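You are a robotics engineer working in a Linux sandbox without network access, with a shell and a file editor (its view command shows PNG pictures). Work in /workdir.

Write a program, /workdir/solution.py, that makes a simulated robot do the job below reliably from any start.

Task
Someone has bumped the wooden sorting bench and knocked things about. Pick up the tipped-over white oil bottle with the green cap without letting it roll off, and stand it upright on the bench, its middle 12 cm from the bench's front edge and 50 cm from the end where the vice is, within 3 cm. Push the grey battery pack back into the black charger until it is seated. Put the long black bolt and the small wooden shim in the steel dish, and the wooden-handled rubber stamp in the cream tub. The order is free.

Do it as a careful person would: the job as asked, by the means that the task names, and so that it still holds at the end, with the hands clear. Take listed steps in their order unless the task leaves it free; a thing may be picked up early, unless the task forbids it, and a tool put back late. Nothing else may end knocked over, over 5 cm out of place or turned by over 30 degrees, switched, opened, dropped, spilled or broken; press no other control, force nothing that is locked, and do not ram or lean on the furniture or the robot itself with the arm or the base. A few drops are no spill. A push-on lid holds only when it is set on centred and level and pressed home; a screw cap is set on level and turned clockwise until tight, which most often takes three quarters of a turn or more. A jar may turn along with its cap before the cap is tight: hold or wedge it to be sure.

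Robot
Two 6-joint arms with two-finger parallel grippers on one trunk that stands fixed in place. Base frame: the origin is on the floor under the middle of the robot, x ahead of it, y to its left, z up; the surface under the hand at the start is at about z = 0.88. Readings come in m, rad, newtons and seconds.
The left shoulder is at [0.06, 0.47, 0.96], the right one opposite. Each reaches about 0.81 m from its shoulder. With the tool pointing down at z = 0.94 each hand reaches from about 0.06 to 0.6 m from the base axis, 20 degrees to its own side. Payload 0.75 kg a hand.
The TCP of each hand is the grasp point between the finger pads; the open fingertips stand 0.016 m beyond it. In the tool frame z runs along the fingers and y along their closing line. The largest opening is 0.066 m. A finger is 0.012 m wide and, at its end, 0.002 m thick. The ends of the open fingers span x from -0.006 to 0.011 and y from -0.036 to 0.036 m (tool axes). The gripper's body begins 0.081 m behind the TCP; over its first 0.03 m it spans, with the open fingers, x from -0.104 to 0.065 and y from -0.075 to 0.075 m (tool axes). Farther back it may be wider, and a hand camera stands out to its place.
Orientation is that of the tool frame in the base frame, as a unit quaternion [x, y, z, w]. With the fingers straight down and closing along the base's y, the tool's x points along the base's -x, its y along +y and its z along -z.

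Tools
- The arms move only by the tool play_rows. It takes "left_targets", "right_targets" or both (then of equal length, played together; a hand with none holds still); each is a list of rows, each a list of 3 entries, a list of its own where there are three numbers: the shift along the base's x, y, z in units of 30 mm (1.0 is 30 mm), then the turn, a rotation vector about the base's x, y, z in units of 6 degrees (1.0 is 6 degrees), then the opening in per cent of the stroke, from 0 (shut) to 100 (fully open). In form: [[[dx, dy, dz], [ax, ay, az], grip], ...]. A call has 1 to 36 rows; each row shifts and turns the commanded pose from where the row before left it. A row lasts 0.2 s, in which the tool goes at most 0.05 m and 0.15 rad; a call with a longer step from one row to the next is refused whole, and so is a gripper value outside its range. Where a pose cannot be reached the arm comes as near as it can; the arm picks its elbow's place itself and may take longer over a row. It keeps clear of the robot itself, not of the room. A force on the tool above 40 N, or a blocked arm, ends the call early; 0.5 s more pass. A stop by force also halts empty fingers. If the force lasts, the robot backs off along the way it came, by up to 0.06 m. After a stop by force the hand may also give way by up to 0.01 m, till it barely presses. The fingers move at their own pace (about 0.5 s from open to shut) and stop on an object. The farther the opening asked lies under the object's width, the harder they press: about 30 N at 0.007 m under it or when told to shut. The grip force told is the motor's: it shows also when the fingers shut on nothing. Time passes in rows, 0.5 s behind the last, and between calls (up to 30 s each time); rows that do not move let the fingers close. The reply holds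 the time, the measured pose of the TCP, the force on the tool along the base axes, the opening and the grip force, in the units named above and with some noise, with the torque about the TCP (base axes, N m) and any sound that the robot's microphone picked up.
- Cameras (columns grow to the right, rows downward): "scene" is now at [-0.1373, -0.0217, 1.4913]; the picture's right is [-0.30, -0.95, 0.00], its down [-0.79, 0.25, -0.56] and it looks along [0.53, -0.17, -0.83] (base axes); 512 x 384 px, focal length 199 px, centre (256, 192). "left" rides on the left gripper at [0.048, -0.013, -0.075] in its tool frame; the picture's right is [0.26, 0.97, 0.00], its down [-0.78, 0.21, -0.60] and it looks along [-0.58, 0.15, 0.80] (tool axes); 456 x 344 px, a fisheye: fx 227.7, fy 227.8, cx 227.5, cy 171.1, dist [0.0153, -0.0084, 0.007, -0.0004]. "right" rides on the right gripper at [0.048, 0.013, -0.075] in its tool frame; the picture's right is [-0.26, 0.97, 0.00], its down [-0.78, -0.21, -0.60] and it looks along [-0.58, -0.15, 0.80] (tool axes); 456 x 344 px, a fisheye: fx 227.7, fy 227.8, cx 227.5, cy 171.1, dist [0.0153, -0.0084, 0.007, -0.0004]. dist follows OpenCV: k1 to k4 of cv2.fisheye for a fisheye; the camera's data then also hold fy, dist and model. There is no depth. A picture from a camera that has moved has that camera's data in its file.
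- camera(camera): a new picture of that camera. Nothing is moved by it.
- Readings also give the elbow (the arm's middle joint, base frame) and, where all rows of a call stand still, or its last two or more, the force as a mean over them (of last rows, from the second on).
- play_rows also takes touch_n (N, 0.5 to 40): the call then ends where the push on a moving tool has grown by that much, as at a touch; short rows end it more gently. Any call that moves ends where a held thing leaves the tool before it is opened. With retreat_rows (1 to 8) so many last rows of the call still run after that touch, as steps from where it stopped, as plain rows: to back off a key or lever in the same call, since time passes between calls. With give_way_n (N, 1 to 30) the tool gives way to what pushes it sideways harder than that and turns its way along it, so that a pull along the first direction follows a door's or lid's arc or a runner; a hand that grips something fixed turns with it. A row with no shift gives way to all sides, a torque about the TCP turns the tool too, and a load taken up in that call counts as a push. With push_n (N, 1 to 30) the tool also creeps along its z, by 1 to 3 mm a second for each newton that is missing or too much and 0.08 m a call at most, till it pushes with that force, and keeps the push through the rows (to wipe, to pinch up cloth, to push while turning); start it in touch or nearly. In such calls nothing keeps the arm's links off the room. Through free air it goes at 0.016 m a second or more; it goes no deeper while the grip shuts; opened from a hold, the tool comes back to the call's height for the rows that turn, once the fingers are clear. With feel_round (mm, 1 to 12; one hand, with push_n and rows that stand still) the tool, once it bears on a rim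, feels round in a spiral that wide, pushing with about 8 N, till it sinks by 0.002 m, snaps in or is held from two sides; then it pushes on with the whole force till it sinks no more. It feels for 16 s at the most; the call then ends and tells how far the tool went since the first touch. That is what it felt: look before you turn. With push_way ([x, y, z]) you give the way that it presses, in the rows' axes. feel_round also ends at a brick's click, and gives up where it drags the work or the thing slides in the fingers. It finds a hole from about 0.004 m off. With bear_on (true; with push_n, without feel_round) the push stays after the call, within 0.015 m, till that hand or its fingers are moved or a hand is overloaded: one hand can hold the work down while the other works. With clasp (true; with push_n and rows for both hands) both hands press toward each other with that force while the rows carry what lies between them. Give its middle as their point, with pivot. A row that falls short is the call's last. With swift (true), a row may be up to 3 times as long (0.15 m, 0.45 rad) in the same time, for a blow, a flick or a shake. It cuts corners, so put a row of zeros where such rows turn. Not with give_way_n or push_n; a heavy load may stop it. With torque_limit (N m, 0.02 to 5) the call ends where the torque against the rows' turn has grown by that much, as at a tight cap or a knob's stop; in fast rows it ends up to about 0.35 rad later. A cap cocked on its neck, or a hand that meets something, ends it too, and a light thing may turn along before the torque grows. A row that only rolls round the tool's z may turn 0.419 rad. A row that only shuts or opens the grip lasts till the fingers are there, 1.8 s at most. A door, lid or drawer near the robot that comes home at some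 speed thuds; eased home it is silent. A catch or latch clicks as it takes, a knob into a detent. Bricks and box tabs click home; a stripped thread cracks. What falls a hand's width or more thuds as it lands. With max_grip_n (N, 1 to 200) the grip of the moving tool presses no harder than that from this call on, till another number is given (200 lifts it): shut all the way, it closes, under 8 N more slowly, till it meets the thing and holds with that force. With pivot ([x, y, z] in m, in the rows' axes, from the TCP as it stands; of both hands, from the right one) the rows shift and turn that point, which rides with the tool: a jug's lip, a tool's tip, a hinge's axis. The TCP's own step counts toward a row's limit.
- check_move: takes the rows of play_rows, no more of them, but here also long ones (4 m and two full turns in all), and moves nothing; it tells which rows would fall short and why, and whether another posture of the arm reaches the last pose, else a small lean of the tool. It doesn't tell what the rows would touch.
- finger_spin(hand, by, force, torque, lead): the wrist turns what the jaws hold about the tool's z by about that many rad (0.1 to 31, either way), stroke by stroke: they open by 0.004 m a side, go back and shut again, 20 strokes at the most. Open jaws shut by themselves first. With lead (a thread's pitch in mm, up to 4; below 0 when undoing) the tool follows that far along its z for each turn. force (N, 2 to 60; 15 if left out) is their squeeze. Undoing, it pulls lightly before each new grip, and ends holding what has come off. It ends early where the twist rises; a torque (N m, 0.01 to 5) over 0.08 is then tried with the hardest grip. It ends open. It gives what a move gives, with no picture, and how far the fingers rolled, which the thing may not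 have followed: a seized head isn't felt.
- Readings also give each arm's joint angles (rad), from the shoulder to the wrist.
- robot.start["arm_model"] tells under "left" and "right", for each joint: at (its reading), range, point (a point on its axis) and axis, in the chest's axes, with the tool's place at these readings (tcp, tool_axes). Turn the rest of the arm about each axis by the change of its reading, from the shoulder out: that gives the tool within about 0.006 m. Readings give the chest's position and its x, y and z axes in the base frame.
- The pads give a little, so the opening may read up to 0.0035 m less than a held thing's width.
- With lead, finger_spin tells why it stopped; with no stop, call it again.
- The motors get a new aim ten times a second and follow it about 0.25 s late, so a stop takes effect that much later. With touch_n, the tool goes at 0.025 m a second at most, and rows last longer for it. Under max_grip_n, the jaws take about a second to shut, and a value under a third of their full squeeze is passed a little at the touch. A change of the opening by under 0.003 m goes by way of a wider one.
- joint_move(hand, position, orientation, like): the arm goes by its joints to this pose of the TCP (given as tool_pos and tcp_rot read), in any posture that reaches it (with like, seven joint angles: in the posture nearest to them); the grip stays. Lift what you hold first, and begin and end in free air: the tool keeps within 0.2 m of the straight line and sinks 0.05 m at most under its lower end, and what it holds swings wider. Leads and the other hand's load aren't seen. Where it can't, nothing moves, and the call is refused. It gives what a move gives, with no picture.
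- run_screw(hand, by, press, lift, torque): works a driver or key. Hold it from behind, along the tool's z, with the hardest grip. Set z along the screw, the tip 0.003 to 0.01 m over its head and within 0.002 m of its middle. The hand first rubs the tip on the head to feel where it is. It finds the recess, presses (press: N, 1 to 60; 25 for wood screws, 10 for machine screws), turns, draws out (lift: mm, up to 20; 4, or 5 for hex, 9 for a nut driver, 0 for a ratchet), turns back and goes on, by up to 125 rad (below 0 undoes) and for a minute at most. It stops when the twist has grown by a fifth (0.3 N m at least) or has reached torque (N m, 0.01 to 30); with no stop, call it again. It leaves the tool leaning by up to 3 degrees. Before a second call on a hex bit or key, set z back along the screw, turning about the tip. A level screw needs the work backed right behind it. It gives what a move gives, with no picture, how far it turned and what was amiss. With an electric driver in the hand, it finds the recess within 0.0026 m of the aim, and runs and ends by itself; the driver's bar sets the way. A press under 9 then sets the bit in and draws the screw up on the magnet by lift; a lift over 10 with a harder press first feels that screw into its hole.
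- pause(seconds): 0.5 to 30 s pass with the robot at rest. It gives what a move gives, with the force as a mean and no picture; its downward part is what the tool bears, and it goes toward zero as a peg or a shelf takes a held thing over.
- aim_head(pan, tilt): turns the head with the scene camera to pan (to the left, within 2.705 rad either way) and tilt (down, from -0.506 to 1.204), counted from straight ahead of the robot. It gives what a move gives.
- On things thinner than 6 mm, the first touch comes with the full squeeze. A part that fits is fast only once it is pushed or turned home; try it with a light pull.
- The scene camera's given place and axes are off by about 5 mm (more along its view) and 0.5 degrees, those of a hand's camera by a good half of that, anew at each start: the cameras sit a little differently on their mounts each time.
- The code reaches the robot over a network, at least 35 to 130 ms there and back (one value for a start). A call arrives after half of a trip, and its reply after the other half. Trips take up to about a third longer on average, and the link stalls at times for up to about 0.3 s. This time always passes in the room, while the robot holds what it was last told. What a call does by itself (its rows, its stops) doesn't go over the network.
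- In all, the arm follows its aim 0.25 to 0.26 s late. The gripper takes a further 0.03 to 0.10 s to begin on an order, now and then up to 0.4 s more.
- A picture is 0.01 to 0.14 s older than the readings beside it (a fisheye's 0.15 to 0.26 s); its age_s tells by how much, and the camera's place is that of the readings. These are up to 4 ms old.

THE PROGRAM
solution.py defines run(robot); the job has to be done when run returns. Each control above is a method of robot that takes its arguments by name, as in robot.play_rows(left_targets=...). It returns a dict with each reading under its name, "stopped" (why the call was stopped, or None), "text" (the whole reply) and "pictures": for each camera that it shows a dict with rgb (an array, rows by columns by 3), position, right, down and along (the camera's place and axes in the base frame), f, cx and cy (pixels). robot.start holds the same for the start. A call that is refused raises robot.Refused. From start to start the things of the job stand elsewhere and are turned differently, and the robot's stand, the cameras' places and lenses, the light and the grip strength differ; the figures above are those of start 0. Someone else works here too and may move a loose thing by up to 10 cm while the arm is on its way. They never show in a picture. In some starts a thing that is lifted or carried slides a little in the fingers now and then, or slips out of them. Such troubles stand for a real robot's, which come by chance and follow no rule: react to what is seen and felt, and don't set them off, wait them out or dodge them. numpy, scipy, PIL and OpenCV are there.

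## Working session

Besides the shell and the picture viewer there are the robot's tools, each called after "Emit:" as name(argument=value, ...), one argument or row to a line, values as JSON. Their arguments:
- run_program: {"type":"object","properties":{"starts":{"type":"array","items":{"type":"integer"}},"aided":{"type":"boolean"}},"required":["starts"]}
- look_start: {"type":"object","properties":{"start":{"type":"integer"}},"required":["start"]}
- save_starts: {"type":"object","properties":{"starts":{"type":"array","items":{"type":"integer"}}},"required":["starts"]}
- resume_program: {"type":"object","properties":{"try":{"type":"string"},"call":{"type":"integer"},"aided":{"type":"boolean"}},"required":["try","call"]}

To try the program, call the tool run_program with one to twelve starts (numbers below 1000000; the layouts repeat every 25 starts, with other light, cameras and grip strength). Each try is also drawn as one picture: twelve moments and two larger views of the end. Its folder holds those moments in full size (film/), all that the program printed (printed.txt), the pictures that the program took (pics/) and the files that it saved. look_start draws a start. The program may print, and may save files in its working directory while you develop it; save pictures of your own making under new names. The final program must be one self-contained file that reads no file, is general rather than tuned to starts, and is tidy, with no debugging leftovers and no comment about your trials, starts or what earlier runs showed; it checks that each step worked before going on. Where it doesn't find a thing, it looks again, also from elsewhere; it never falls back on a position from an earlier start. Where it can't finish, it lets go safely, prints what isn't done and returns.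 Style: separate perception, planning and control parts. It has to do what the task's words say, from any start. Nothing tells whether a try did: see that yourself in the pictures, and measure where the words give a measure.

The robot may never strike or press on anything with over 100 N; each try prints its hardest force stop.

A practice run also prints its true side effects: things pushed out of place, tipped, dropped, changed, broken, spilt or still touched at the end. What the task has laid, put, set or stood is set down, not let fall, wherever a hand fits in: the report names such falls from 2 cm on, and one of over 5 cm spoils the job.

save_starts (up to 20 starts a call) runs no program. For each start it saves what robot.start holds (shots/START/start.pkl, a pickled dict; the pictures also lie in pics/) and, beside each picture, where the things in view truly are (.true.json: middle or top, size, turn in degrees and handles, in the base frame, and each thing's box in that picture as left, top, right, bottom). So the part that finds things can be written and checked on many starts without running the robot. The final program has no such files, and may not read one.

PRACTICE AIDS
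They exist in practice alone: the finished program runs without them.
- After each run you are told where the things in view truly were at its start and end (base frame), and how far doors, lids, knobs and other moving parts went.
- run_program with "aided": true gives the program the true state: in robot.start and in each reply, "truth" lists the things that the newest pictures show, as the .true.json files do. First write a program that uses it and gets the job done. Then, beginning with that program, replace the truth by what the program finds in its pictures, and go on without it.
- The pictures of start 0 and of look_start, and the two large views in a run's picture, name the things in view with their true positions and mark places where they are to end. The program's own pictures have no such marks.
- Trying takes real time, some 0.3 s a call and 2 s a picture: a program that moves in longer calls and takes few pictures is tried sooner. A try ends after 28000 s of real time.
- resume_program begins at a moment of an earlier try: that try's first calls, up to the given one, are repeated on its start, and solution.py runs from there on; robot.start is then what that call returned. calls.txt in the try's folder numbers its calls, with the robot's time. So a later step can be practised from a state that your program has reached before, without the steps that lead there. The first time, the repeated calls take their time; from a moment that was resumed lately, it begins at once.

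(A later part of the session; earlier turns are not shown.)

View /workdir/tmp/a.png

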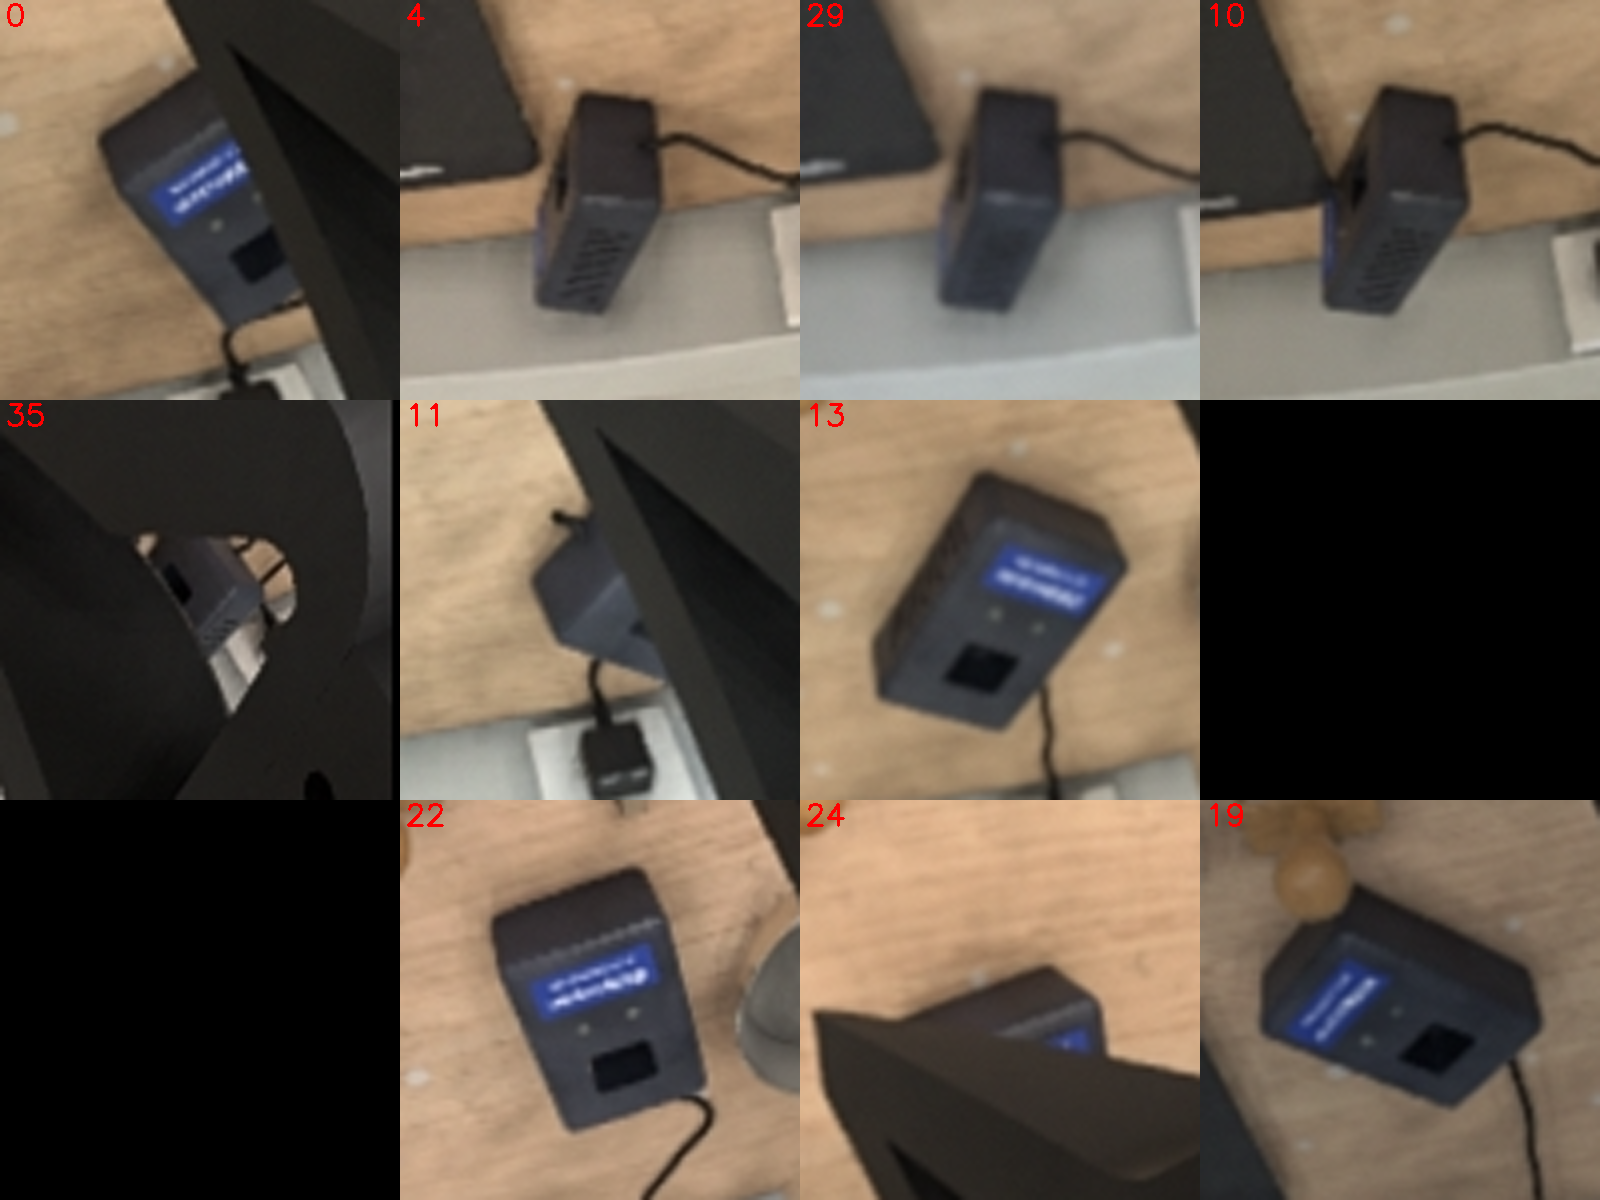

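```bash
cd /workdir; mkdir -p dev; cat > dev/base.py <<'E'
import json,pickle,glob,os
import numpy as np, cv2
from scipy.spatial.transform import Rotation as Rot
class Cam:
    def __init__(s,p):
        s.rgb=p.get('rgb'); s.p=np.array(p['position'],float)
        R=np.array([p['right'],p['down'],p['along']],float).T
        u,_,vt=np.linalg.svd(R); s.R=u@vt
        s.fx=p['f']; s.fy=p.get('fy',p['f']); s.cx=p['cx']; s.cy=p['cy']; s.k=p.get('dist')
    def project(s,P):
        q=(np.asarray(P,float)-s.p)@s.R
        if s.k is None:
            z=np.maximum(q[...,2],1e-6); return np.stack([s.fx*q[...,0]/z+s.cx,s.fy*q[...,1]/z+s.cy],-1)
        r=np.hypot(q[...,0],q[...,1])+1e-12; t=np.arctan2(r,q[...,2]); t2=t*t;k=s.k
        d=t*(1+t2*(k[0]+t2*(k[1]+t2*(k[2]+t2*k[3]))))/r
        return np.stack([s.fx*q[...,0]*d+s.cx,s.fy*q[...,1]*d+s.cy],-1)
    def rays(s,uv):
        uv=np.asarray(uv,float); x=(uv[...,0]-s.cx)/s.fx; y=(uv[...,1]-s.cy)/s.fy
        if s.k is None:
            q=np.stack([x,y,np.ones_like(x)],-1); q/=np.linalg.norm(q,axis=-1,keepdims=True)
        else:
            d=np.hypot(x,y)+1e-12; t=d.copy();k=s.k
            for _ in range(5):
                t2=t*t; t=d/(1+t2*(k[0]+t2*(k[1]+t2*(k[2]+t2*k[3]))))
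            q=np.stack([x/d*np.sin(t),y/d*np.sin(t),np.cos(t)],-1)
        return q@s.R.T
    def on_plane(s,uv,z):
        d=s.rays(uv); return s.p+d*((z-s.p[2])/d[...,2])[...,None]
def load(s): return pickle.load(open(f'/workdir/shots/{s}/start.pkl','rb'))
def truth(s):
    th={}
    for c in ['scene','right','left']:
        for t in json.load(open(f'/workdir/shots/{s}/pics/000_{c}.true.json'))['things']: th[t['name']]=t
    return th
def loadpic(path):
    p=json.load(open(path[:-4]+'.json')); p['rgb']=cv2.imread(path)[...,::-1].copy(); return p
def ortho(cam,x0,x1,y0,y1,res,z=0.88):
    xs=np.arange(x1,x0,-res); ys=np.arange(y1,y0,-res)
    X,Y=np.meshgrid(xs,ys,indexing='ij'); uv=cam.project(np.stack([X,Y,np.full_like(X,z)],-1)).astype(np.float32)
    return cv2.remap(cam.rgb,uv[...,0],uv[...,1],cv2.INTER_CUBIC)
def save(path,rgb): cv2.imwrite(path,np.ascontiguousarray(rgb[...,::-1]))
E
python3 - <<'E'
import sys; sys.path.insert(0,'dev')
from base import *
ims=[];imr=[]
for s in range(40):
    st=load(s); b=truth(s)['side bench top']['top']; ox,oy=b[0]-0.308,b[1]+0.87
    ims.append(ortho(Cam(st['pictures']['scene']),ox-0.1,ox+0.7,oy-1.6,oy+0.1,0.001))
    imr.append(ortho(Cam(st['pictures']['right']),ox-0.1,ox+0.7,oy-1.6,oy+0.1,0.001))
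m=np.median(np.array(ims),0).astype(np.uint8)
for im in (m,imr[0]):
    cv2.line(im,(0,700),(1700,700),(255,0,0),1); cv2.line(im,(100,0),(100,800),(255,0,0),1)
save('tmp/a.png',np.vstack([m,imr[0]]))
E
```

```text
Traceback (most recent call last):
  File "<stdin>", line 8, in <module>
ValueError: setting an array element with a sequence. The requested array has an inhomogeneous shape after 2 dimensions. The detected shape was (40, 800) + inhomogeneous part.
```

View /workdir/tmp/a.png

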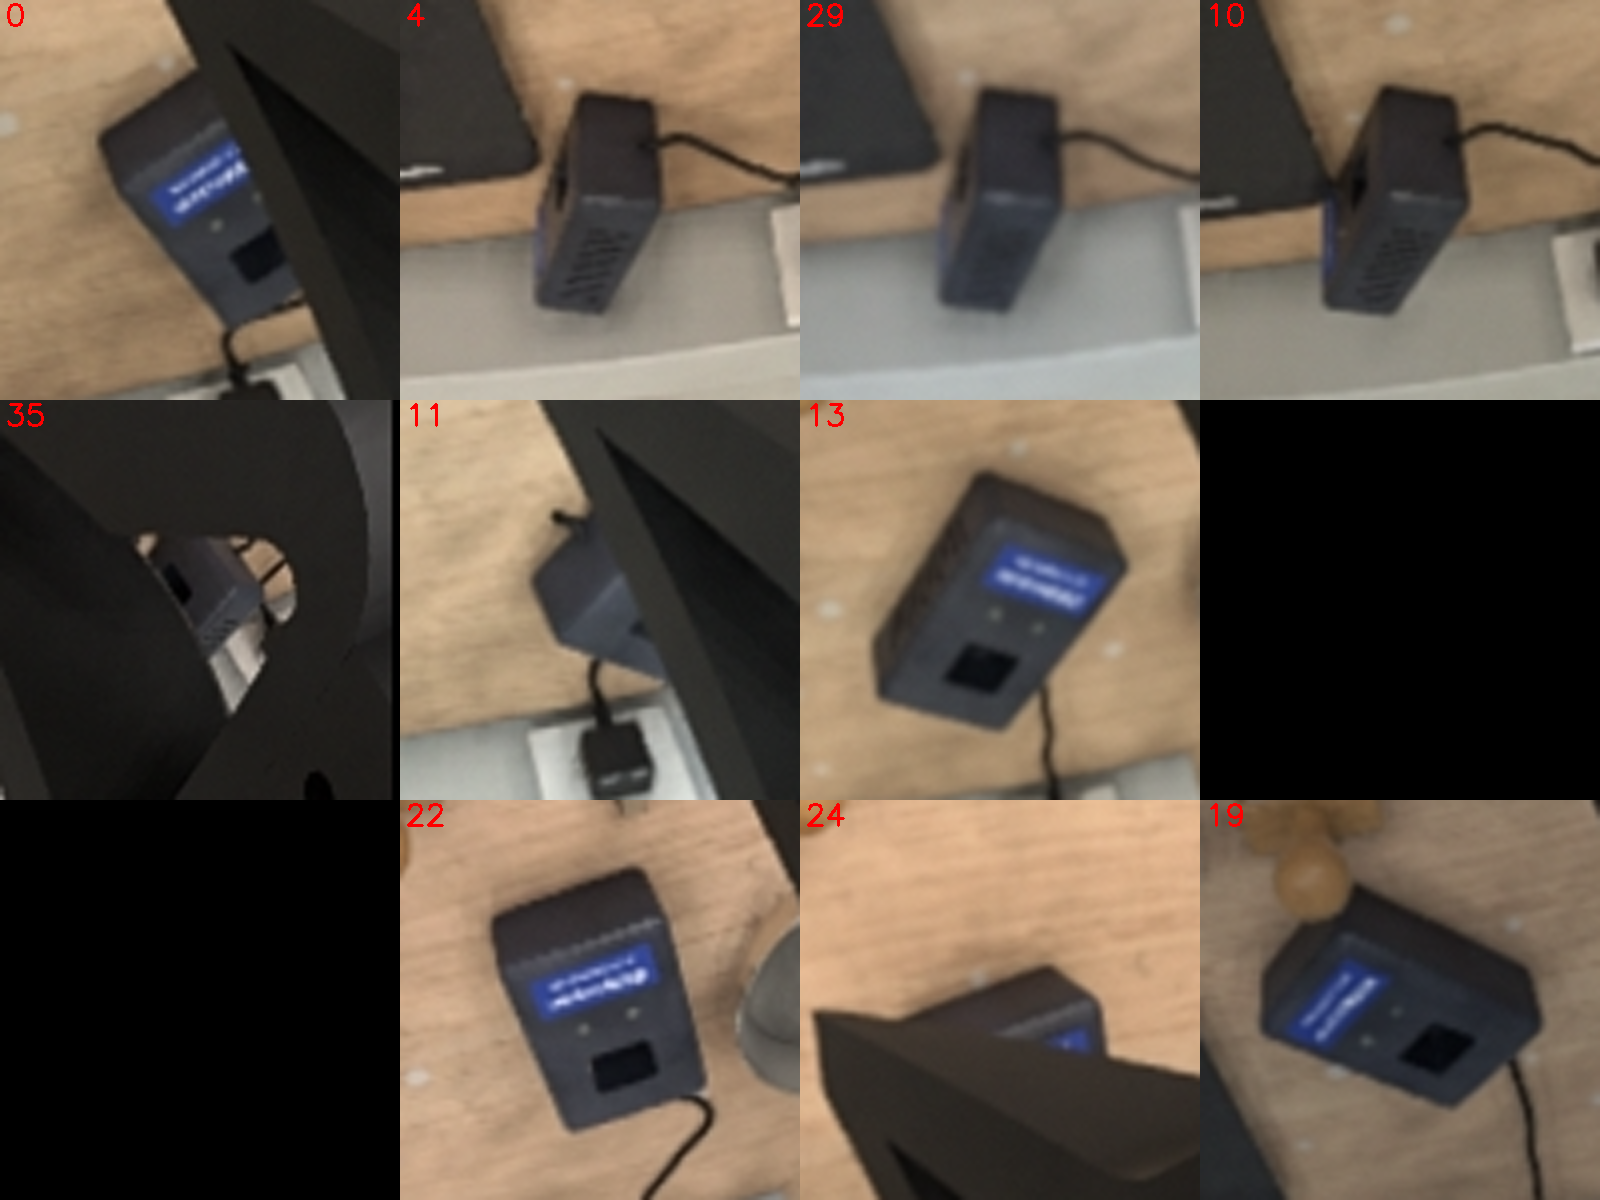

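```bash
cd /workdir; sed -i 's/xs=np.arange(x1,x0,-res); ys=np.arange(y1,y0,-res)/xs=x1-res*np.arange(round((x1-x0)\/res)); ys=y1-res*np.arange(round((y1-y0)\/res))/' dev/base.py
python3 - <<'E'
import sys; sys.path.insert(0,'dev')
from base import *
ims=[];imr=[]
for s in range(40):
    st=load(s); b=truth(s)['side bench top']['top']; ox,oy=b[0]-0.308,b[1]+0.87
    ims.append(ortho(Cam(st['pictures']['scene']),ox-0.1,ox+0.7,oy-1.6,oy+0.1,0.001))
    if s==0: imr.append(ortho(Cam(st['pictures']['right']),ox-0.1,ox+0.7,oy-1.6,oy+0.1,0.001))
m=np.median(np.array(ims),0).astype(np.uint8)
for im in (m,imr[0]):
    cv2.line(im,(0,700),(1700,700),(255,0,0),1); cv2.line(im,(100,0),(100,800),(255,0,0),1)
save('tmp/a.png',np.vstack([m,imr[0]]))
E
```

```text
(no output)
```

View /workdir/tmp/a.png

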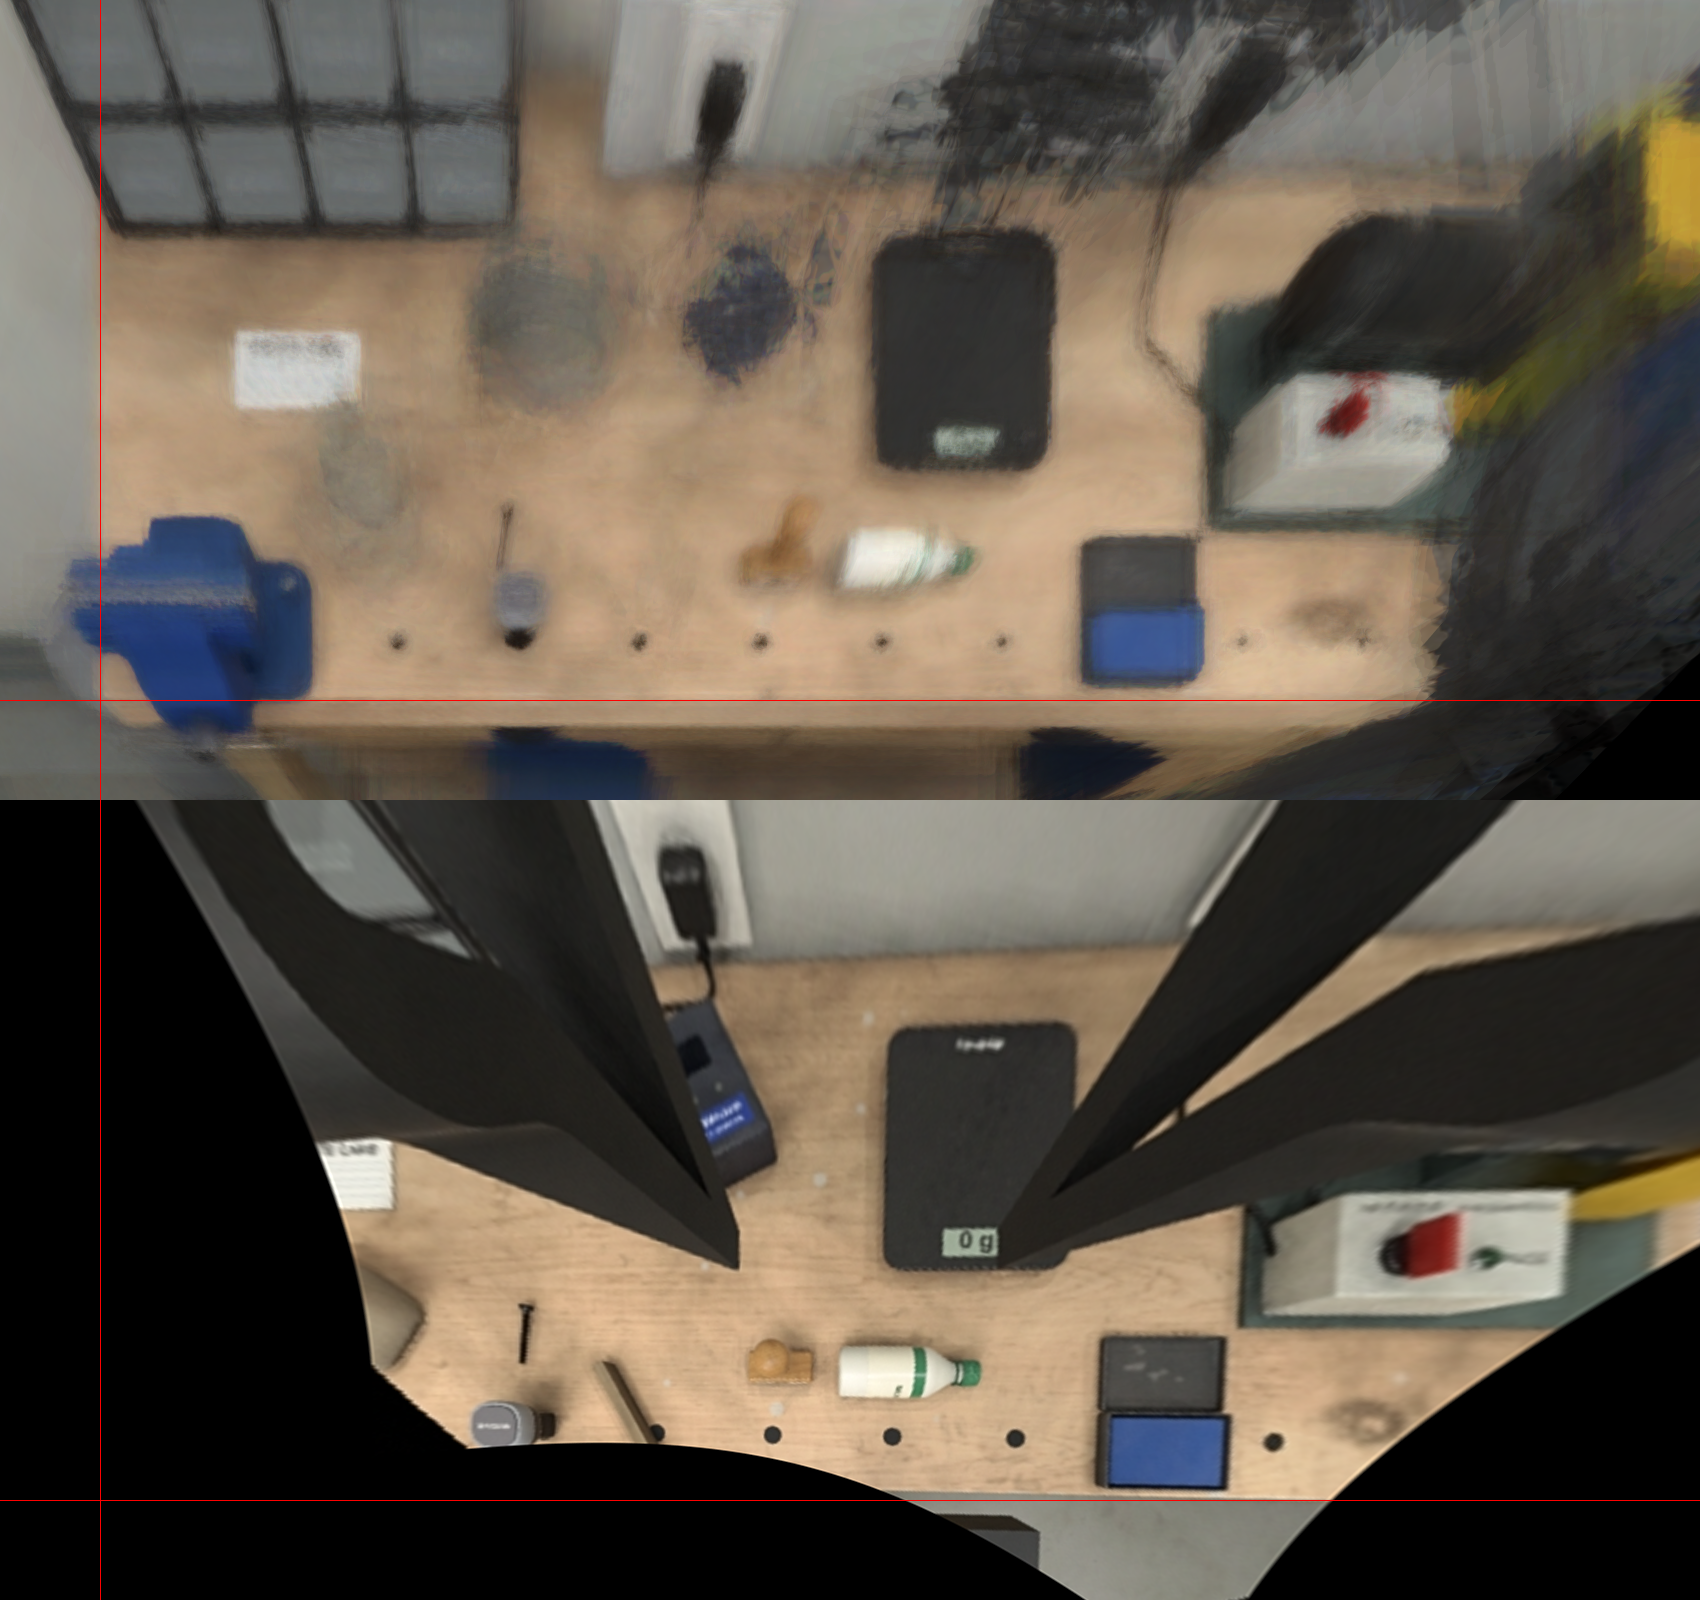

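```bash
cd /workdir; cat > dev/core0.py <<'E'
import numpy as np, cv2, pickle, time
from scipy.spatial.transform import Rotation as Rot
def rz(a): c,s=np.cos(a),np.sin(a); return np.array([[c,-s,0],[s,c,0],[0,0,1.]])
def ry(a): c,s=np.cos(a),np.sin(a); return np.array([[c,0,s],[0,1,0],[-s,0,c]])
def rx(a): c,s=np.cos(a),np.sin(a); return np.array([[1,0,0],[0,c,-s],[0,s,c]])
SH={'left':np.array([.06,.47,.96]),'right':np.array([.06,-.47,.96])}
LO=np.array([-3.054,-1.815,0.035,-3.054,-1.8326,-3.054]); HI=np.array([3.054,1.2217,3.1067,3.054,2.199,3.054])
def joints(side,r):
    q=np.array(r[side+'_joint angles'])[[0,1,3,4,5,6]]
    return q*[-1,1,1,-1,1,-1] if side=='left' else q
def fk(side,q):
    R=rz(q[0])@ry(q[1]); e=SH[side]+R@[.06,0,.3]; R=R@ry(q[2]); w=e+R@[0,0,.3]
    R=R@rz(q[3])@ry(q[4])@rz(q[5]); return w+.2*R[:,2],R
def ik(side,p,R):
    w=p-.2*R[:,2]-SH[side]; q0=np.arctan2(w[1],w[0]); r=np.hypot(w[0],w[1]); d=np.hypot(r,w[2])
    a=np.hypot(.06,.3); ph=np.arctan2(.06,.3); c=(d*d-a*a-.09)/(2*a*.3)
    if abs(c)>1: return None
    b=np.arccos(c); q1=np.arctan2(r,w[2])-np.arctan2(.3*np.sin(b),a+.3*np.cos(b))-ph; q2=b+ph
    M=(rz(q0)@ry(q1+q2)).T@R
    q=np.array([q0,q1,q2,np.arctan2(M[1,2],M[0,2]),np.arccos(np.clip(M[2,2],-1,1)),np.arctan2(M[2,1],-M[2,0])])
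    return q if (q>LO).all() and (q<HI).all() else None
def tool(heading,tilt,roll=0):
    return rz(np.radians(heading))@ry(np.pi-np.radians(tilt))@rx(np.radians(roll))
class Ex:
    def __init__(s,robot):
        s.robot=robot; s.r=robot.start; s.log=[]; s.cmd={h:s.pose(h) for h in SH}; s.grip={h:100 for h in SH}
        s.rec('start',s.r)
    def rec(s,tag,r):
        s.r=r if 'left_tool_pos' in r else s.r
        s.log.append((tag,dict(r),{h:(c[0].copy(),c[1].copy()) for h,c in s.cmd.items()})); return r
    def pose(s,h): return np.array(s.r[h+'_tool_pos']),Rot.from_quat(s.r[h+'_tcp_rot']).as_matrix()
    def rows(s,h,poses,grip=None,still=0,**kw):
        if grip is not None: s.grip[h]=grip
        rows=[];p,R=s.cmd[h]
        for p2,R2 in poses:
            rows.append([((p2-p)/.03).tolist(),(Rot.from_matrix(R2@R.T).as_rotvec()/np.radians(6)).tolist(),s.grip[h]]); p,R=p2,R2
        rows+=[[[0,0,0],[0,0,0],s.grip[h]]]*still
        s.cmd[h]=(p,R)
        for i in range(0,len(rows),36):
            r=s.rec('rows',s.robot.play_rows(**{h+'_targets':rows[i:i+36]},**kw))
            if r['stopped']: print('STOP',r['stopped']); break
        return r
    def line(s,h,p,R=None,step=.03,**kw):
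        p0,R0=s.cmd[h]; p=np.array(p,float); R=R0 if R is None else R
        rv=Rot.from_matrix(R@R0.T).as_rotvec(); n=max(1,int(np.ceil(max(np.linalg.norm(p-p0)/step,np.linalg.norm(rv)/.12))))
        r=s.rows(h,[(p0+(p-p0)*t,Rot.from_rotvec(rv*t).as_matrix()@R0) for t in np.arange(1,n+1)/n],**kw); s.show(h); return r
    def show(s,h):
        p,R=s.pose(h); pc,Rc=s.cmd[h]
        print('%6.1f'%s.r['t'],h,'cmd',pc.round(4),'err mm',((p-pc)*1e3).round(1),'deg',np.degrees(Rot.from_matrix(R@Rc.T).as_rotvec()).round(1),'F',s.r[h+'_wrist_force'],'gap',s.r[h+'_finger_gap'],s.r[h+'_finger_force'],list(s.r['pictures']))
    def pic(s,c,tag=''):
        return s.rec('pic '+tag,s.robot.camera(camera=c))
    def dump(s): pickle.dump(s.log,open('log.pkl','wb'))
E
python3 - <<'E'
import sys; sys.path.insert(0,'dev')
from core0 import *
from base import load
for s in [0,3,12]:
  st=load(s)
  for h in SH:
    q=joints(h,st); p,R=fk(h,q); print(h,(p-st[h+'_tool_pos']).round(4),np.degrees(Rot.from_matrix(R@Rot.from_quat(st[h+'_tcp_rot']).as_matrix().T).as_rotvec()).round(2),(ik(h,p,R)-q).round(4))
print(tool(0,0).round(2),tool(0,45).round(2))
E
cat > dev/ex1.py <<'E'
def run(robot):
    import os,sys
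    print(os.getcwd(),sys.version,os.path.exists('/workdir/dev'),os.cpu_count(),[a for a in dir(robot) if not a.startswith('_')])
    e=Ex(robot); T={t['name']:t for t in robot.start['truth']}
    print(robot.start['truth'])
    h='right'
    def view(name,head,tilt,back,dz=0):
        c=np.array(T[name]['centre'])+[0,0,dz]; R=tool(head,tilt); p=c-back*R[:,2]
        print(name,head,tilt,back,ik(h,p,R))
        e.line(h,np.r_[e.cmd[h][0][:2],max(1.03,e.cmd[h][0][2])])
        e.line(h,np.r_[p[:2],max(1.03,p[2])],R); e.line(h,p,still=2); r=e.pic(h,name)
        return r
    r=view('silicone oil bottle',0,0,.12); print(r['text']); print(r.keys())
    view('silicone oil bottle',80,30,.08)
    view('rubber stamp',0,0,.12)
    view('rubber stamp',0,45,.07,.02)
    view('rubber stamp',80,40,.07,.02)
    view('wooden shim',29,20,.08)
    view('spare battery pack',0,10,.08,.01)
    view('spare battery pack',0,45,.06,.01)
    view('spare battery pack',90,45,.06,.01)
    e.pic('scene')
    view('roller bolt',0,0,.10)
    view('empty plastic tub',60,40,.10)
    view('steel parts dish',36,45,.10)
    view('battery charger',26,30,.10)
    view('battery charger',26,45,.08)
    e.pic('scene')
    e.line(h,[.3,-.3,1.15],tool(0,0))
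    e.dump()
E
cat dev/core0.py dev/ex1.py > solution.py
```

```text
left [0.0001 0.0004 0.0001] [-0.   -0.03  0.17] [-0.  0. -0. -0.  0. -0.]
right [ 0.0004  0.0001 -0.0003] [0.03 0.19 0.02] [ 0. -0. -0.  0.  0.  0.]
left [-0.     -0.0003 -0.0005] [-0.    0.04  0.  ] [0. 0. 0. 0. 0. 0.]
right [ 0.0001 -0.0001 -0.0001] [-0.03  0.09  0.08] [-0. -0.  0. -0. -0. -0.]
left [ 0.0004 -0.0006 -0.0005] [-0.11  0.2  -0.15] [ 0.  0. -0.  0.  0. -0.]
right [ 0.0003 -0.0001 -0.0002] [0.02 0.05 0.04] [ 0. -0.  0.  0. -0.  0.]
[[-1.  0.  0.]
 [ 0.  1.  0.]
 [-0.  0. -1.]] [[-0.71  0.    0.71]
 [ 0.    1.    0.  ]
 [-0.71  0.   -0.71]]
```

Emit:
run_program(
  starts=[0],
  aided=true,
)

```text
start 0: the program ran to its end; ended at 70 s after 59 calls; force stops 0; side effects: none; picture: runs/003_start0/film.png
truly, at the start (base frame, m): battery charger middle [0.589, -0.253, 0.904], turned -64.0 degrees; roller bolt middle [0.382, -0.055, 0.884], turned -90.0 degrees; steel parts dish middle [0.605, -0.074, 0.901], turned 6.0 degrees; wooden shim middle [0.3, -0.17, 0.89], turned 29.0 degrees; silicone oil bottle middle [0.344, -0.437, 0.902], turned 2.0 degrees; side bench top top [0.538, -0.52, 0.88], turned -90.0 degrees; rubber stamp middle [0.35, -0.32, 0.919], turned -90.0 degrees; empty plastic tub middle [0.397, 0.108, 0.91], turned 145.0 degrees; lid middle [0.344, -0.494, 0.902], turned 2.0 degrees; vice jaw middle [0.233, 0.22, 0.95], slid to -0.0 (shut 0.0, open 0.08); parts scale middle [0.55, -0.5, 0.889], turned -90.0 degrees; vice screw bar middle [0.158, 0.22, 0.926], turned to -0.0 degrees (shut 0.0, open 200.0); spare battery pack middle [0.29, -0.07, 0.907], turned -90.0 degrees; ink pad middle [0.31, -0.68, 0.888], turned -90.0 degrees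; battery charger plug middle [0.727, -0.25, 0.942], turned -90.0 degrees
truly, at the end (base frame, m): battery charger middle [0.589, -0.253, 0.904], turned -64.0 degrees; roller bolt middle [0.382, -0.055, 0.884], turned -90.0 degrees; steel parts dish middle [0.605, -0.074, 0.901], turned 6.0 degrees; wooden shim middle [0.3, -0.17, 0.89], turned 29.0 degrees; silicone oil bottle middle [0.344, -0.437, 0.902], turned 2.0 degrees; side bench top top [0.538, -0.52, 0.88], turned -90.0 degrees; rubber stamp middle [0.35, -0.32, 0.919], turned -90.0 degrees; empty plastic tub middle [0.397, 0.108, 0.91], turned 145.0 degrees; lid middle [0.344, -0.494, 0.902], turned 2.0 degrees; spare battery pack middle [0.29, -0.07, 0.907], turned -90.0 degrees; vice jaw middle [0.233, 0.22, 0.95], slid to -0.0 (shut 0.0, open 0.08); vice screw bar middle [0.158, 0.22, 0.926], turned to -0.0 degrees (shut 0.0, open 200.0); parts scale middle [0.55, -0.5, 0.889], turned -90.0 degrees
truly, parts that move: vice jaw slides from 0 (shut) to 80 (open) mm: -0 at the start, -0 to -0 on the way, -0 at the end; vice screw bar turns from 0 (shut) to 200 (open) degrees: -0 at the start, -0 to -0 on the way, -0 at the end; motor test switch turns from 0 (shut) to 60 (open) degrees: 0 at the start, 0 to 0 on the way, 0 at the end; parts scale tare button slides from 0 (shut) to 2 (open) mm: -0 at the start, -0 to -0 on the way, -0 at the end; right side bench drawer slides from 0 (shut) to 385 (open) mm: 0 at the start, 0 to 0 on the way, 0 at the end; left side bench drawer slides from 0 (shut) to 385 (open) mm: 0 at the start, 0 to 0 on the way, 0 at the end; second right small parts cabinet drawer slides from 0 (shut) to 125 (open) mm: 0 at the start, 0 to 0 on the way, 0 at the end; third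 right small parts cabinet drawer slides from 0 (shut) to 125 (open) mm: 0 at the start, 0 to 0 on the way, 0 at the end
769e-01 -9.69215707e-17
  1.62933061e+00  9.10921967e-01]
  44.6 right cmd [ 0.29   -0.1124  1.03  ] err mm [ -2.8  -0.7 -14.5] deg [-1.   2.   0.2] F [0.3, -0.4, -9.5] gap 0.0662 0.1 []
  48.1 right cmd [ 0.382 -0.055  1.03 ] err mm [-3.   0.6 -3.4] deg [-0.3 -0.1  0.5] F [-17.4, -21.7, -10.2] gap 0.0662 0.1 []
  49.5 right cmd [ 0.382 -0.055  0.984] err mm [ -2.6   0.7 -19.2] deg [-1.9  1.   0.3] F [17.4, 21.7, 4.2] gap 0.0662 0.0 []
empty plastic tub 60 40 0.1 [ 1.0412119   0.44534609  1.34411851  0.00632421  0.65401482 -0.00960452]
  50.5 right cmd [ 0.382 -0.055  1.03 ] err mm [-2.2  0.4 -4.5] deg [-0.5 -0.1  0.2] F [-18.0, -22.8, -10.0] gap 0.0662 0.1 []
  53.3 right cmd [0.3649 0.0523 1.03  ] err mm [  0.1   0.3 -22.3] deg [-1.9  1.4 -0.5] F [12.0, 20.2, 3.6] gap 0.0662 0.0 []
  54.7 right cmd [0.3649 0.0523 0.9866] err mm [-2.7 -0.1 -7.3] deg [-0.6  0.7 -0.2] F [5.2, 9.9, 5.5] gap 0.0662 0.0 []
steel parts dish 36 45 0.1 [ 6.28378692e-01  4.21027133e-01  1.47601582e+00 -9.59878626e-05
  4.59151544e-01  1.28586928e-04]
  55.7 right cmd [0.3649 0.0523 1.03  ] err mm [ -4.1  -0.9 -29.2] deg [-2.2  1.7  0. ] F [-1.1, -0.9, -8.9] gap 0.0662 0.1 []
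  58.1 right cmd [ 0.5478 -0.1156  1.03  ] err mm [ -6.4  -1.9 -15.3] deg [-0.9  1.5  0.4] F [-9.5, -7.3, -4.0] gap 0.0662 0.1 []
  59.4 right cmd [ 0.5478 -0.1156  0.9717] err mm [-4.1 -1.1 -0. ] deg [0.1 0.1 0.5] F [3.6, 2.2, 7.2] gap 0.0662 0.1 []
battery charger 26 30 0.1 [ 0.3663698   0.24552624  1.56973527  0.06057759  0.80530461 -0.11775291]
  60.5 right cmd [ 0.5478 -0.1156  1.03  ] err mm [ -3.5  -0.1 -29.5] deg [-1.4  2.2  0.6] F [-1.6, -1.8, -9.1] gap 0.0662 0.0 []
  62.2 right cmd [ 0.5441 -0.2749  1.03  ] err mm [  0.2   1.4 -17.3] deg [-0.3  1.4  0.1] F [18.0, 7.3, 1.7] gap 0.0662 0.0 []
  63.6 right cmd [ 0.5441 -0.2749  0.9906] err mm [-3.1 -1.4 -6.1] deg [-0.1  0.7 -0. ] F [8.9, 3.1, 5.0] gap 0.0662 0.1 []
battery charger 26 45 0.08 [ 0.35517955  0.17316473  1.89519366  0.23914458  0.2982846  -0.2987957 ]
  64.6 right cmd [ 0.5441 -0.2749  1.03  ] err mm [ -3.2  -1.  -24.1] deg [-0.6  2.3  0.2] F [-1.3, 0.5, -9.4] gap 0.0662 0.1 []
  65.8 right cmd [ 0.5382 -0.2778  1.03  ] err mm [ -1.2   0.6 -16.1] deg [-0.6  2.2  0.2] F [16.6, 6.5, 1.7] gap 0.0662 0.1 []
  67.3 right cmd [ 0.5382 -0.2778  0.9606] err mm [-4.3  0.1  1.8] deg [0.4 0.3 0.4] F [2.5, 1.1, 6.5] gap 0.0662 0.1 []
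  70.2 right cmd [ 0.3  -0.3   1.15] err mm [ 1.1  0.4 -7.6] deg [-0.8  1.  -0.1] F [0.1, 0.4, -8.7] gap 0.0662 0.2 []
```

```bash
cd /workdir; ls runs/003_start0 runs/003_start0/pics; cut -c1-400 runs/003_start0/printed.txt | head -90; head -20 runs/003_start0/calls.txt | cut -c1-200
```

```text
runs/003_start0:
calls.txt
film
film.png
log.pkl
pics
printed.txt
solution.py

runs/003_start0/pics:
000_left.json
000_left.png
000_right.json
000_right.png
000_scene.json
000_scene.png
004_right.json
004_right.png
009_right.json
009_right.png
014_right.json
014_right.png
019_right.json
019_right.png
024_right.json
024_right.png
028_right.json
028_right.png
033_right.json
033_right.png
038_right.json
038_right.png
043_right.json
043_right.png
044_scene.json
044_scene.png
049_right.json
049_right.png
054_right.json
054_right.png
058_right.json
058_right.png
063_right.json
063_right.png
068_right.json
068_right.png
069_scene.json
069_scene.png
/workdir/runs/003_start0 3.13.15 (main, Aug  5 2026, 12:25:43) [GCC 15.3.0] True 2 ['Refused', 'start']
[{'name': 'battery charger', 'centre': [0.589, -0.253, 0.904], 'size': [0.08, 0.125, 0.048], 'yaw': -64.0, 'tilt': 0, 'foot_top_z': [0.88, 0.928]}, {'name': 'roller bolt', 'centre': [0.382, -0.055, 0.884], 'size': [0.013, 0.013, 0.06], 'yaw': -90.0, 'tilt': 86, 'foot_top_z': [0.874, 0.895]}, {'name': 'steel parts dish', 'centre': [0.605, -0.074, 0.901], 'size': [0.15, 0.146, 0.042], 'yaw': 6.0, 't
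silicone oil bottle 0 0 0.12 [ 1.15678423e-01 -2.32972926e-01  1.95011632e+00 -1.42876773e-17
  1.42444926e+00  1.15678423e-01]
   0.8 right cmd [ 0.351  -0.381   1.1533] err mm [-0.1  0.   0.1] deg [ 0.   0.1 -0. ] F [-3.7, -0.4, -6.0] gap 0.0662 0.1 []
   2.4 right cmd [ 0.344 -0.437  1.03 ] err mm [-0.1 -0.1 -1.7] deg [ 0.   0.8 -0.2] F [14.1, 2.1, 5.8] gap 0.0662 0.1 []
   3.6 right cmd [ 0.344 -0.437  1.022] err mm [-0.6 -0.4 -1.5] deg [ 0.1  0.6 -0.1] F [11.6, 1.8, 5.2] gap 0.0662 0.1 []
taken
dict_keys(['stopped', 'text', 'taken', 'truth', 'pictures'])
silicone oil bottle 80 30 0.08 [-0.38381292 -0.17867597  2.16608824  0.5303967   1.31247242 -1.96000508]
   4.4 right cmd [ 0.344 -0.437  1.03 ] err mm [-2.1 -0.8 -6.8] deg [ 0.   1.1 -0.1] F [-0.4, 1.4, -9.1] gap 0.0662 0.1 []
   7.6 right cmd [ 0.3371 -0.4764  1.03  ] err mm [-3.3  0.3 -0.4] deg [0.5 1.  0. ] F [-10.4, 5.2, -6.0] gap 0.0662 0.1 []
   9.0 right cmd [ 0.3371 -0.4764  0.9713] err mm [-1.3  0.1  4.7] deg [0.6 0.5 0.1] F [1.0, -1.8, 6.4] gap 0.0662 0.1 []
rubber stamp 0 0 0.12 [ 4.77345382e-01 -1.07063050e-01  1.76361038e+00 -5.64705742e-17
  1.48504532e+00  4.77345382e-01]
  10.0 right cmd [ 0.3371 -0.4764  1.03  ] err mm [-1.5 -0.9 -7.3] deg [1.5 2.  0.3] F [0.9, 1.9, -8.1] gap 0.0662 0.0 []
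  13.2 right cmd [ 0.35  -0.32   1.039] err mm [-3.5 -1.1  0.9] deg [-0.  -0.2  0.2] F [-11.9, -6.9, -6.9] gap 0.0662 0.0 []
  14.4 right cmd [ 0.35  -0.32   1.039] err mm [-3.2 -0.7  1.3] deg [-0.  -0.2  0.2] F [-10.5, -6.1, -7.1] gap 0.0662 0.0 []
rubber stamp 0 45 0.07 [ 0.98704648 -0.51229322  2.4981684  -0.8778366   0.87397642  1.47744832]
  15.2 right cmd [ 0.35  -0.32   1.039] err mm [-3.1 -0.6  1.4] deg [-0.  -0.3  0.2] F [-9.8, -6.0, -7.0] gap 0.0662 0.1 []
  17.1 right cmd [ 0.3005 -0.32    1.03  ] err mm [-0.9  0.1 -1. ] deg [-0.5  0.6 -0.1] F [6.0, 9.7, 4.2] gap 0.0662 0.0 []
  18.5 right cmd [ 0.3005 -0.32    0.9885] err mm [-3.1 -1.1  4.8] deg [ 0.4 -0.4  0.2] F [-0.4, 0.2, 7.2] gap 0.0662 0.0 []
rubber stamp 80 40 0.07 [-0.08031546 -0.24431873  2.22580437  0.75637681  1.20115564 -1.77660093]
  19.5 right cmd [ 0.3005 -0.32    1.03  ] err mm [-3.1 -1.2 -6. ] deg [-1.1  0.2  0.2] F [3.5, -0.3, -10.2] gap 0.0662 0.1 []
  22.5 right cmd [ 0.3422 -0.3643  1.03  ] err mm [-3.4  0.4  0.1] deg [ 0.8  0.8 -0.3] F [-10.3, 2.6, -5.7] gap 0.0662 0.1 []
  23.9 right cmd [ 0.3422 -0.3643  0.9926] err mm [-1.7 -1.5  4.5] deg [0.4 0.2 0.5] F [2.2, 0.1, 7.0] gap 0.0662 0.0 []
wooden shim 29 20 0.08 [ 1.01857735 -0.13324456  2.08735172 -0.21716277  0.89194951  0.62395212]
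  24.9 right cmd [ 0.3422 -0.3643  1.03  ] err mm [-0.4 -0.9 -6.9] deg [ 0.7  2.  -0. ] F [0.7, -0.1, -9.0] gap 0.0662 0.0 []
  27.1 right cmd [ 0.2761 -0.1833  1.03  ] err mm [-3.5 -4.3 -0.7] deg [ 0.3 -0.3  0.2] F [-5.4, -9.9, -5.9] gap 0.0662 0.0 []
  28.6 right cmd [ 0.2761 -0.1833  0.9652] err mm [-3.1 -0.9  5.2] deg [ 0.4 -0.3  0.4] F [1.1, 2.1, 8.3] gap 0.0662 0.1 []
spare battery pack 0 10 0.08 [ 1.14508017  0.28405816  1.41514552 -0.16202565  1.37226374  1.17152125]
  29.9 right cmd [ 0.2761 -0.1833  1.03  ] err mm [ -1.7  -1.6 -11.3] deg [-1.2  0.6  0.2] F [-0.2, 1.1, -10.2] gap 0.0662 0.1 []
  31.4 right cmd [ 0.2761 -0.07    1.03  ] err mm [-0.4 -3.4 -2.4] deg [-0.7 -0.7  0.2] F [-6.4, -15.3, -7.8] gap 0.0662 0.0 []
  32.8 right cmd [ 0.2761 -0.07    0.9958] err mm [-0.8  0.3  1.9] deg [-0.2 -0.7  0.1] F [2.0, 4.4, 6.4] gap 0.0662 0.0 []
spare battery pack 0 45 0.06 [ 1.45592369  0.25695417  1.77708194 -0.86689068  1.1718184   1.83818591]
  33.8 right cmd [ 0.2761 -0.07    1.03  ] err mm [-2.3 -1.1 -9.1] deg [-1.1 -0.3 -0.2] F [-4.1, -11.6, -6.7] gap 0.0662 0.0 []
  35.6 right cmd [ 0.2476 -0.07    1.03  ] err mm [ -1.4   2.9 -10. ] deg [-1.5  0.3  0.4] F [2.6, 16.3, 1.4] gap 0.0662 0.1 []
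  37.1 right cmd [ 0.2476 -0.07    0.9594] err mm [-1.9 -1.8  2.9] deg [-0.  -0.4  0.1] F [-0.1, 2.8, 5.8] gap 0.0662 0.0 []
spare battery pack 90 45 0.06 [ 0.75436992  0.00392324  2.12513774  0.9831654   0.66762831 -1.51235494]
  38.4 right cmd [ 0.2476 -0.07    1.03  ] err mm [ -1.6   0.1 -15.4] deg [-2.3 -0.3  0.3] F [1.3, -0.7, -8.7] gap 0.0662 0.1 []
  41.7 right cmd [ 0.29   -0.1124  1.03  ] err mm [-4.4 -1.5 -1.9] deg [-0.1  0.7  0. ] F [-10.1, -7.3, -3.9] gap 0.0662 0.0 []
  43.3 right cmd [ 0.29   -0.1124  0.9594] err mm [-2.6  0.3  3.8] deg [0.5 0.3 0.7] F [1.0, 2.3, 6.2] gap 0.0662 0.1 []
roller bolt 0 0 0.1 [ 9.10921967e-01  6.32704273e-01  8.79557769e-01 -9.69215707e-17
  1.62933061e+00  9.10921967e-01]
  44.6 right cmd [ 0.29   -0.1124  1.03  ] err mm [ -2.8  -0.7 -14.5] deg [-1.   2.   0.2] F [0.3, -0.4, -9.5] gap 0.0662 0.1 []
  48.1 right cmd [ 0.382 -0.055  1.03 ] err mm [-3.   0.6 -3.4] deg [-0.3 -0.1  0.5] F [-17.4, -21.7, -10.2] gap 0.0662 0.1 []
  49.5 right cmd [ 0.382 -0.055  0.984] err mm [ -2.6   0.7 -19.2] deg [-1.9  1.   0.3] F [17.4, 21.7, 4.2] gap 0.0662 0.0 []
empty plastic tub 60 40 0.1 [ 1.0412119   0.44534609  1.34411851  0.00632421  0.65401482 -0.00960452]
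  50.5 right cmd [ 0.382 -0.055  1.03 ] err mm [-2.2  0.4 -4.5] deg [-0.5 -0.1  0.2] F [-18.0, -22.8, -10.0] gap 0.0662 0.1 []
  53.3 right cmd [0.3649 0.0523 1.03  ] err mm [  0.1   0.3 -22.3] deg [-1.9  1.4 -0.5] F [12.0, 20.2, 3.6] gap 0.0662 0.0 []
  54.7 right cmd [0.3649 0.0523 0.9866] err mm [-2.7 -0.1 -7.3] deg [-0.6  0.7 -0.2] F [5.2, 9.9, 5.5] gap 0.0662 0.0 []
steel parts dish 36 45 0.1 [ 6.28378692e-01  4.21027133e-01  1.47601582e+00 -9.59878626e-05
  4.59151544e-01  1.28586928e-04]
  55.7 right cmd [0.3649 0.0523 1.03  ] err mm [ -4.1  -0.9 -29.2] deg [-2.2  1.7  0. ] F [-1.1, -0.9, -8.9] gap 0.0662 0.1 []
  58.1 right cmd [ 0.5478 -0.1156  1.03  ] err mm [ -6.4  -1.9 -15.3] deg [-0.9  1.5  0.4] F [-9.5, -7.3, -4.0] gap 0.0662 0.1 []
  59.4 right cmd [ 0.5478 -0.1156  0.9717] err mm [-4.1 -1.1 -0. ] deg [0.1 0.1 0.5] F [3.6, 2.2, 7.2] gap 0.0662 0.1 []
battery charger 26 30 0.1 [ 0.3663698   0.24552624  1.56973527  0.06057759  0.80530461 -0.11775291]
  60.5 right cmd [ 0.5478 -0.1156  1.03  ] err mm [ -3.5  -0.1 -29.5] deg [-1.4  2.2  0.6] F [-1.6, -1.8, -9.1] gap 0.0662 0.0 []
  62.2 right cmd [ 0.5441 -0.2749  1.03  ] err mm [  0.2   1.4 -17.3] deg [-0.3  1.4  0.1] F [18.0, 7.3, 1.7] gap 0.0662 0.0 []
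  63.6 right cmd [ 0.5441 -0.2749  0.9906] err mm [-3.1 -1.4 -6.1] deg [-0.1  0.7 -0. ] F [8.9, 3.1, 5.0] gap 0.0662 0.1 []
battery charger 26 45 0.08 [ 0.35517955  0.17316473  1.89519366  0.23914458  0.2982846  -0.2987957 ]
  64.6 right cmd [ 0.5441 -0.2749  1.03  ] err mm [ -3.2  -1.  -24.1] deg [-0.6  2.3  0.2] F [-1.3, 0.5, -9.4] gap 0.0662 0.1 []
  65.8 right cmd [ 0.5382 -0.2778  1.03  ] err mm [ -1.2   0.6 -16.1] deg [-0.6  2.2  0.2] F [16.6, 6.5, 1.7] gap 0.0662 0.1 []
  67.3 right cmd [ 0.5382 -0.2778  0.9606] err mm [-4.3  0.1  1.8] deg [0.4 0.3 0.4] F [2.5, 1.1, 6.5] gap 0.0662 0.1 []
  70.2 right cmd [ 0.3  -0.3   1.15] err mm [ 1.1  0.4 -7.6] deg [-0.8  1.  -0.1] F [0.1, 0.4, -8.7] gap 0.0662 0.2 []
1 0.8 s play_rows
2 2.4 s play_rows
3 3.6 s play_rows
4 3.6 s camera
5 4.4 s play_rows
6 7.6 s play_rows
7 9.0 s play_rows
8 9.1 s camera
9 10.0 s play_rows
10 13.2 s play_rows
11 14.4 s play_rows
12 14.4 s camera
13 15.2 s play_rows
14 17.1 s play_rows
15 18.5 s play_rows
16 18.6 s camera
17 19.5 s play_rows
18 22.5 s play_rows
19 23.9 s play_rows
20 23.9 s camera
```

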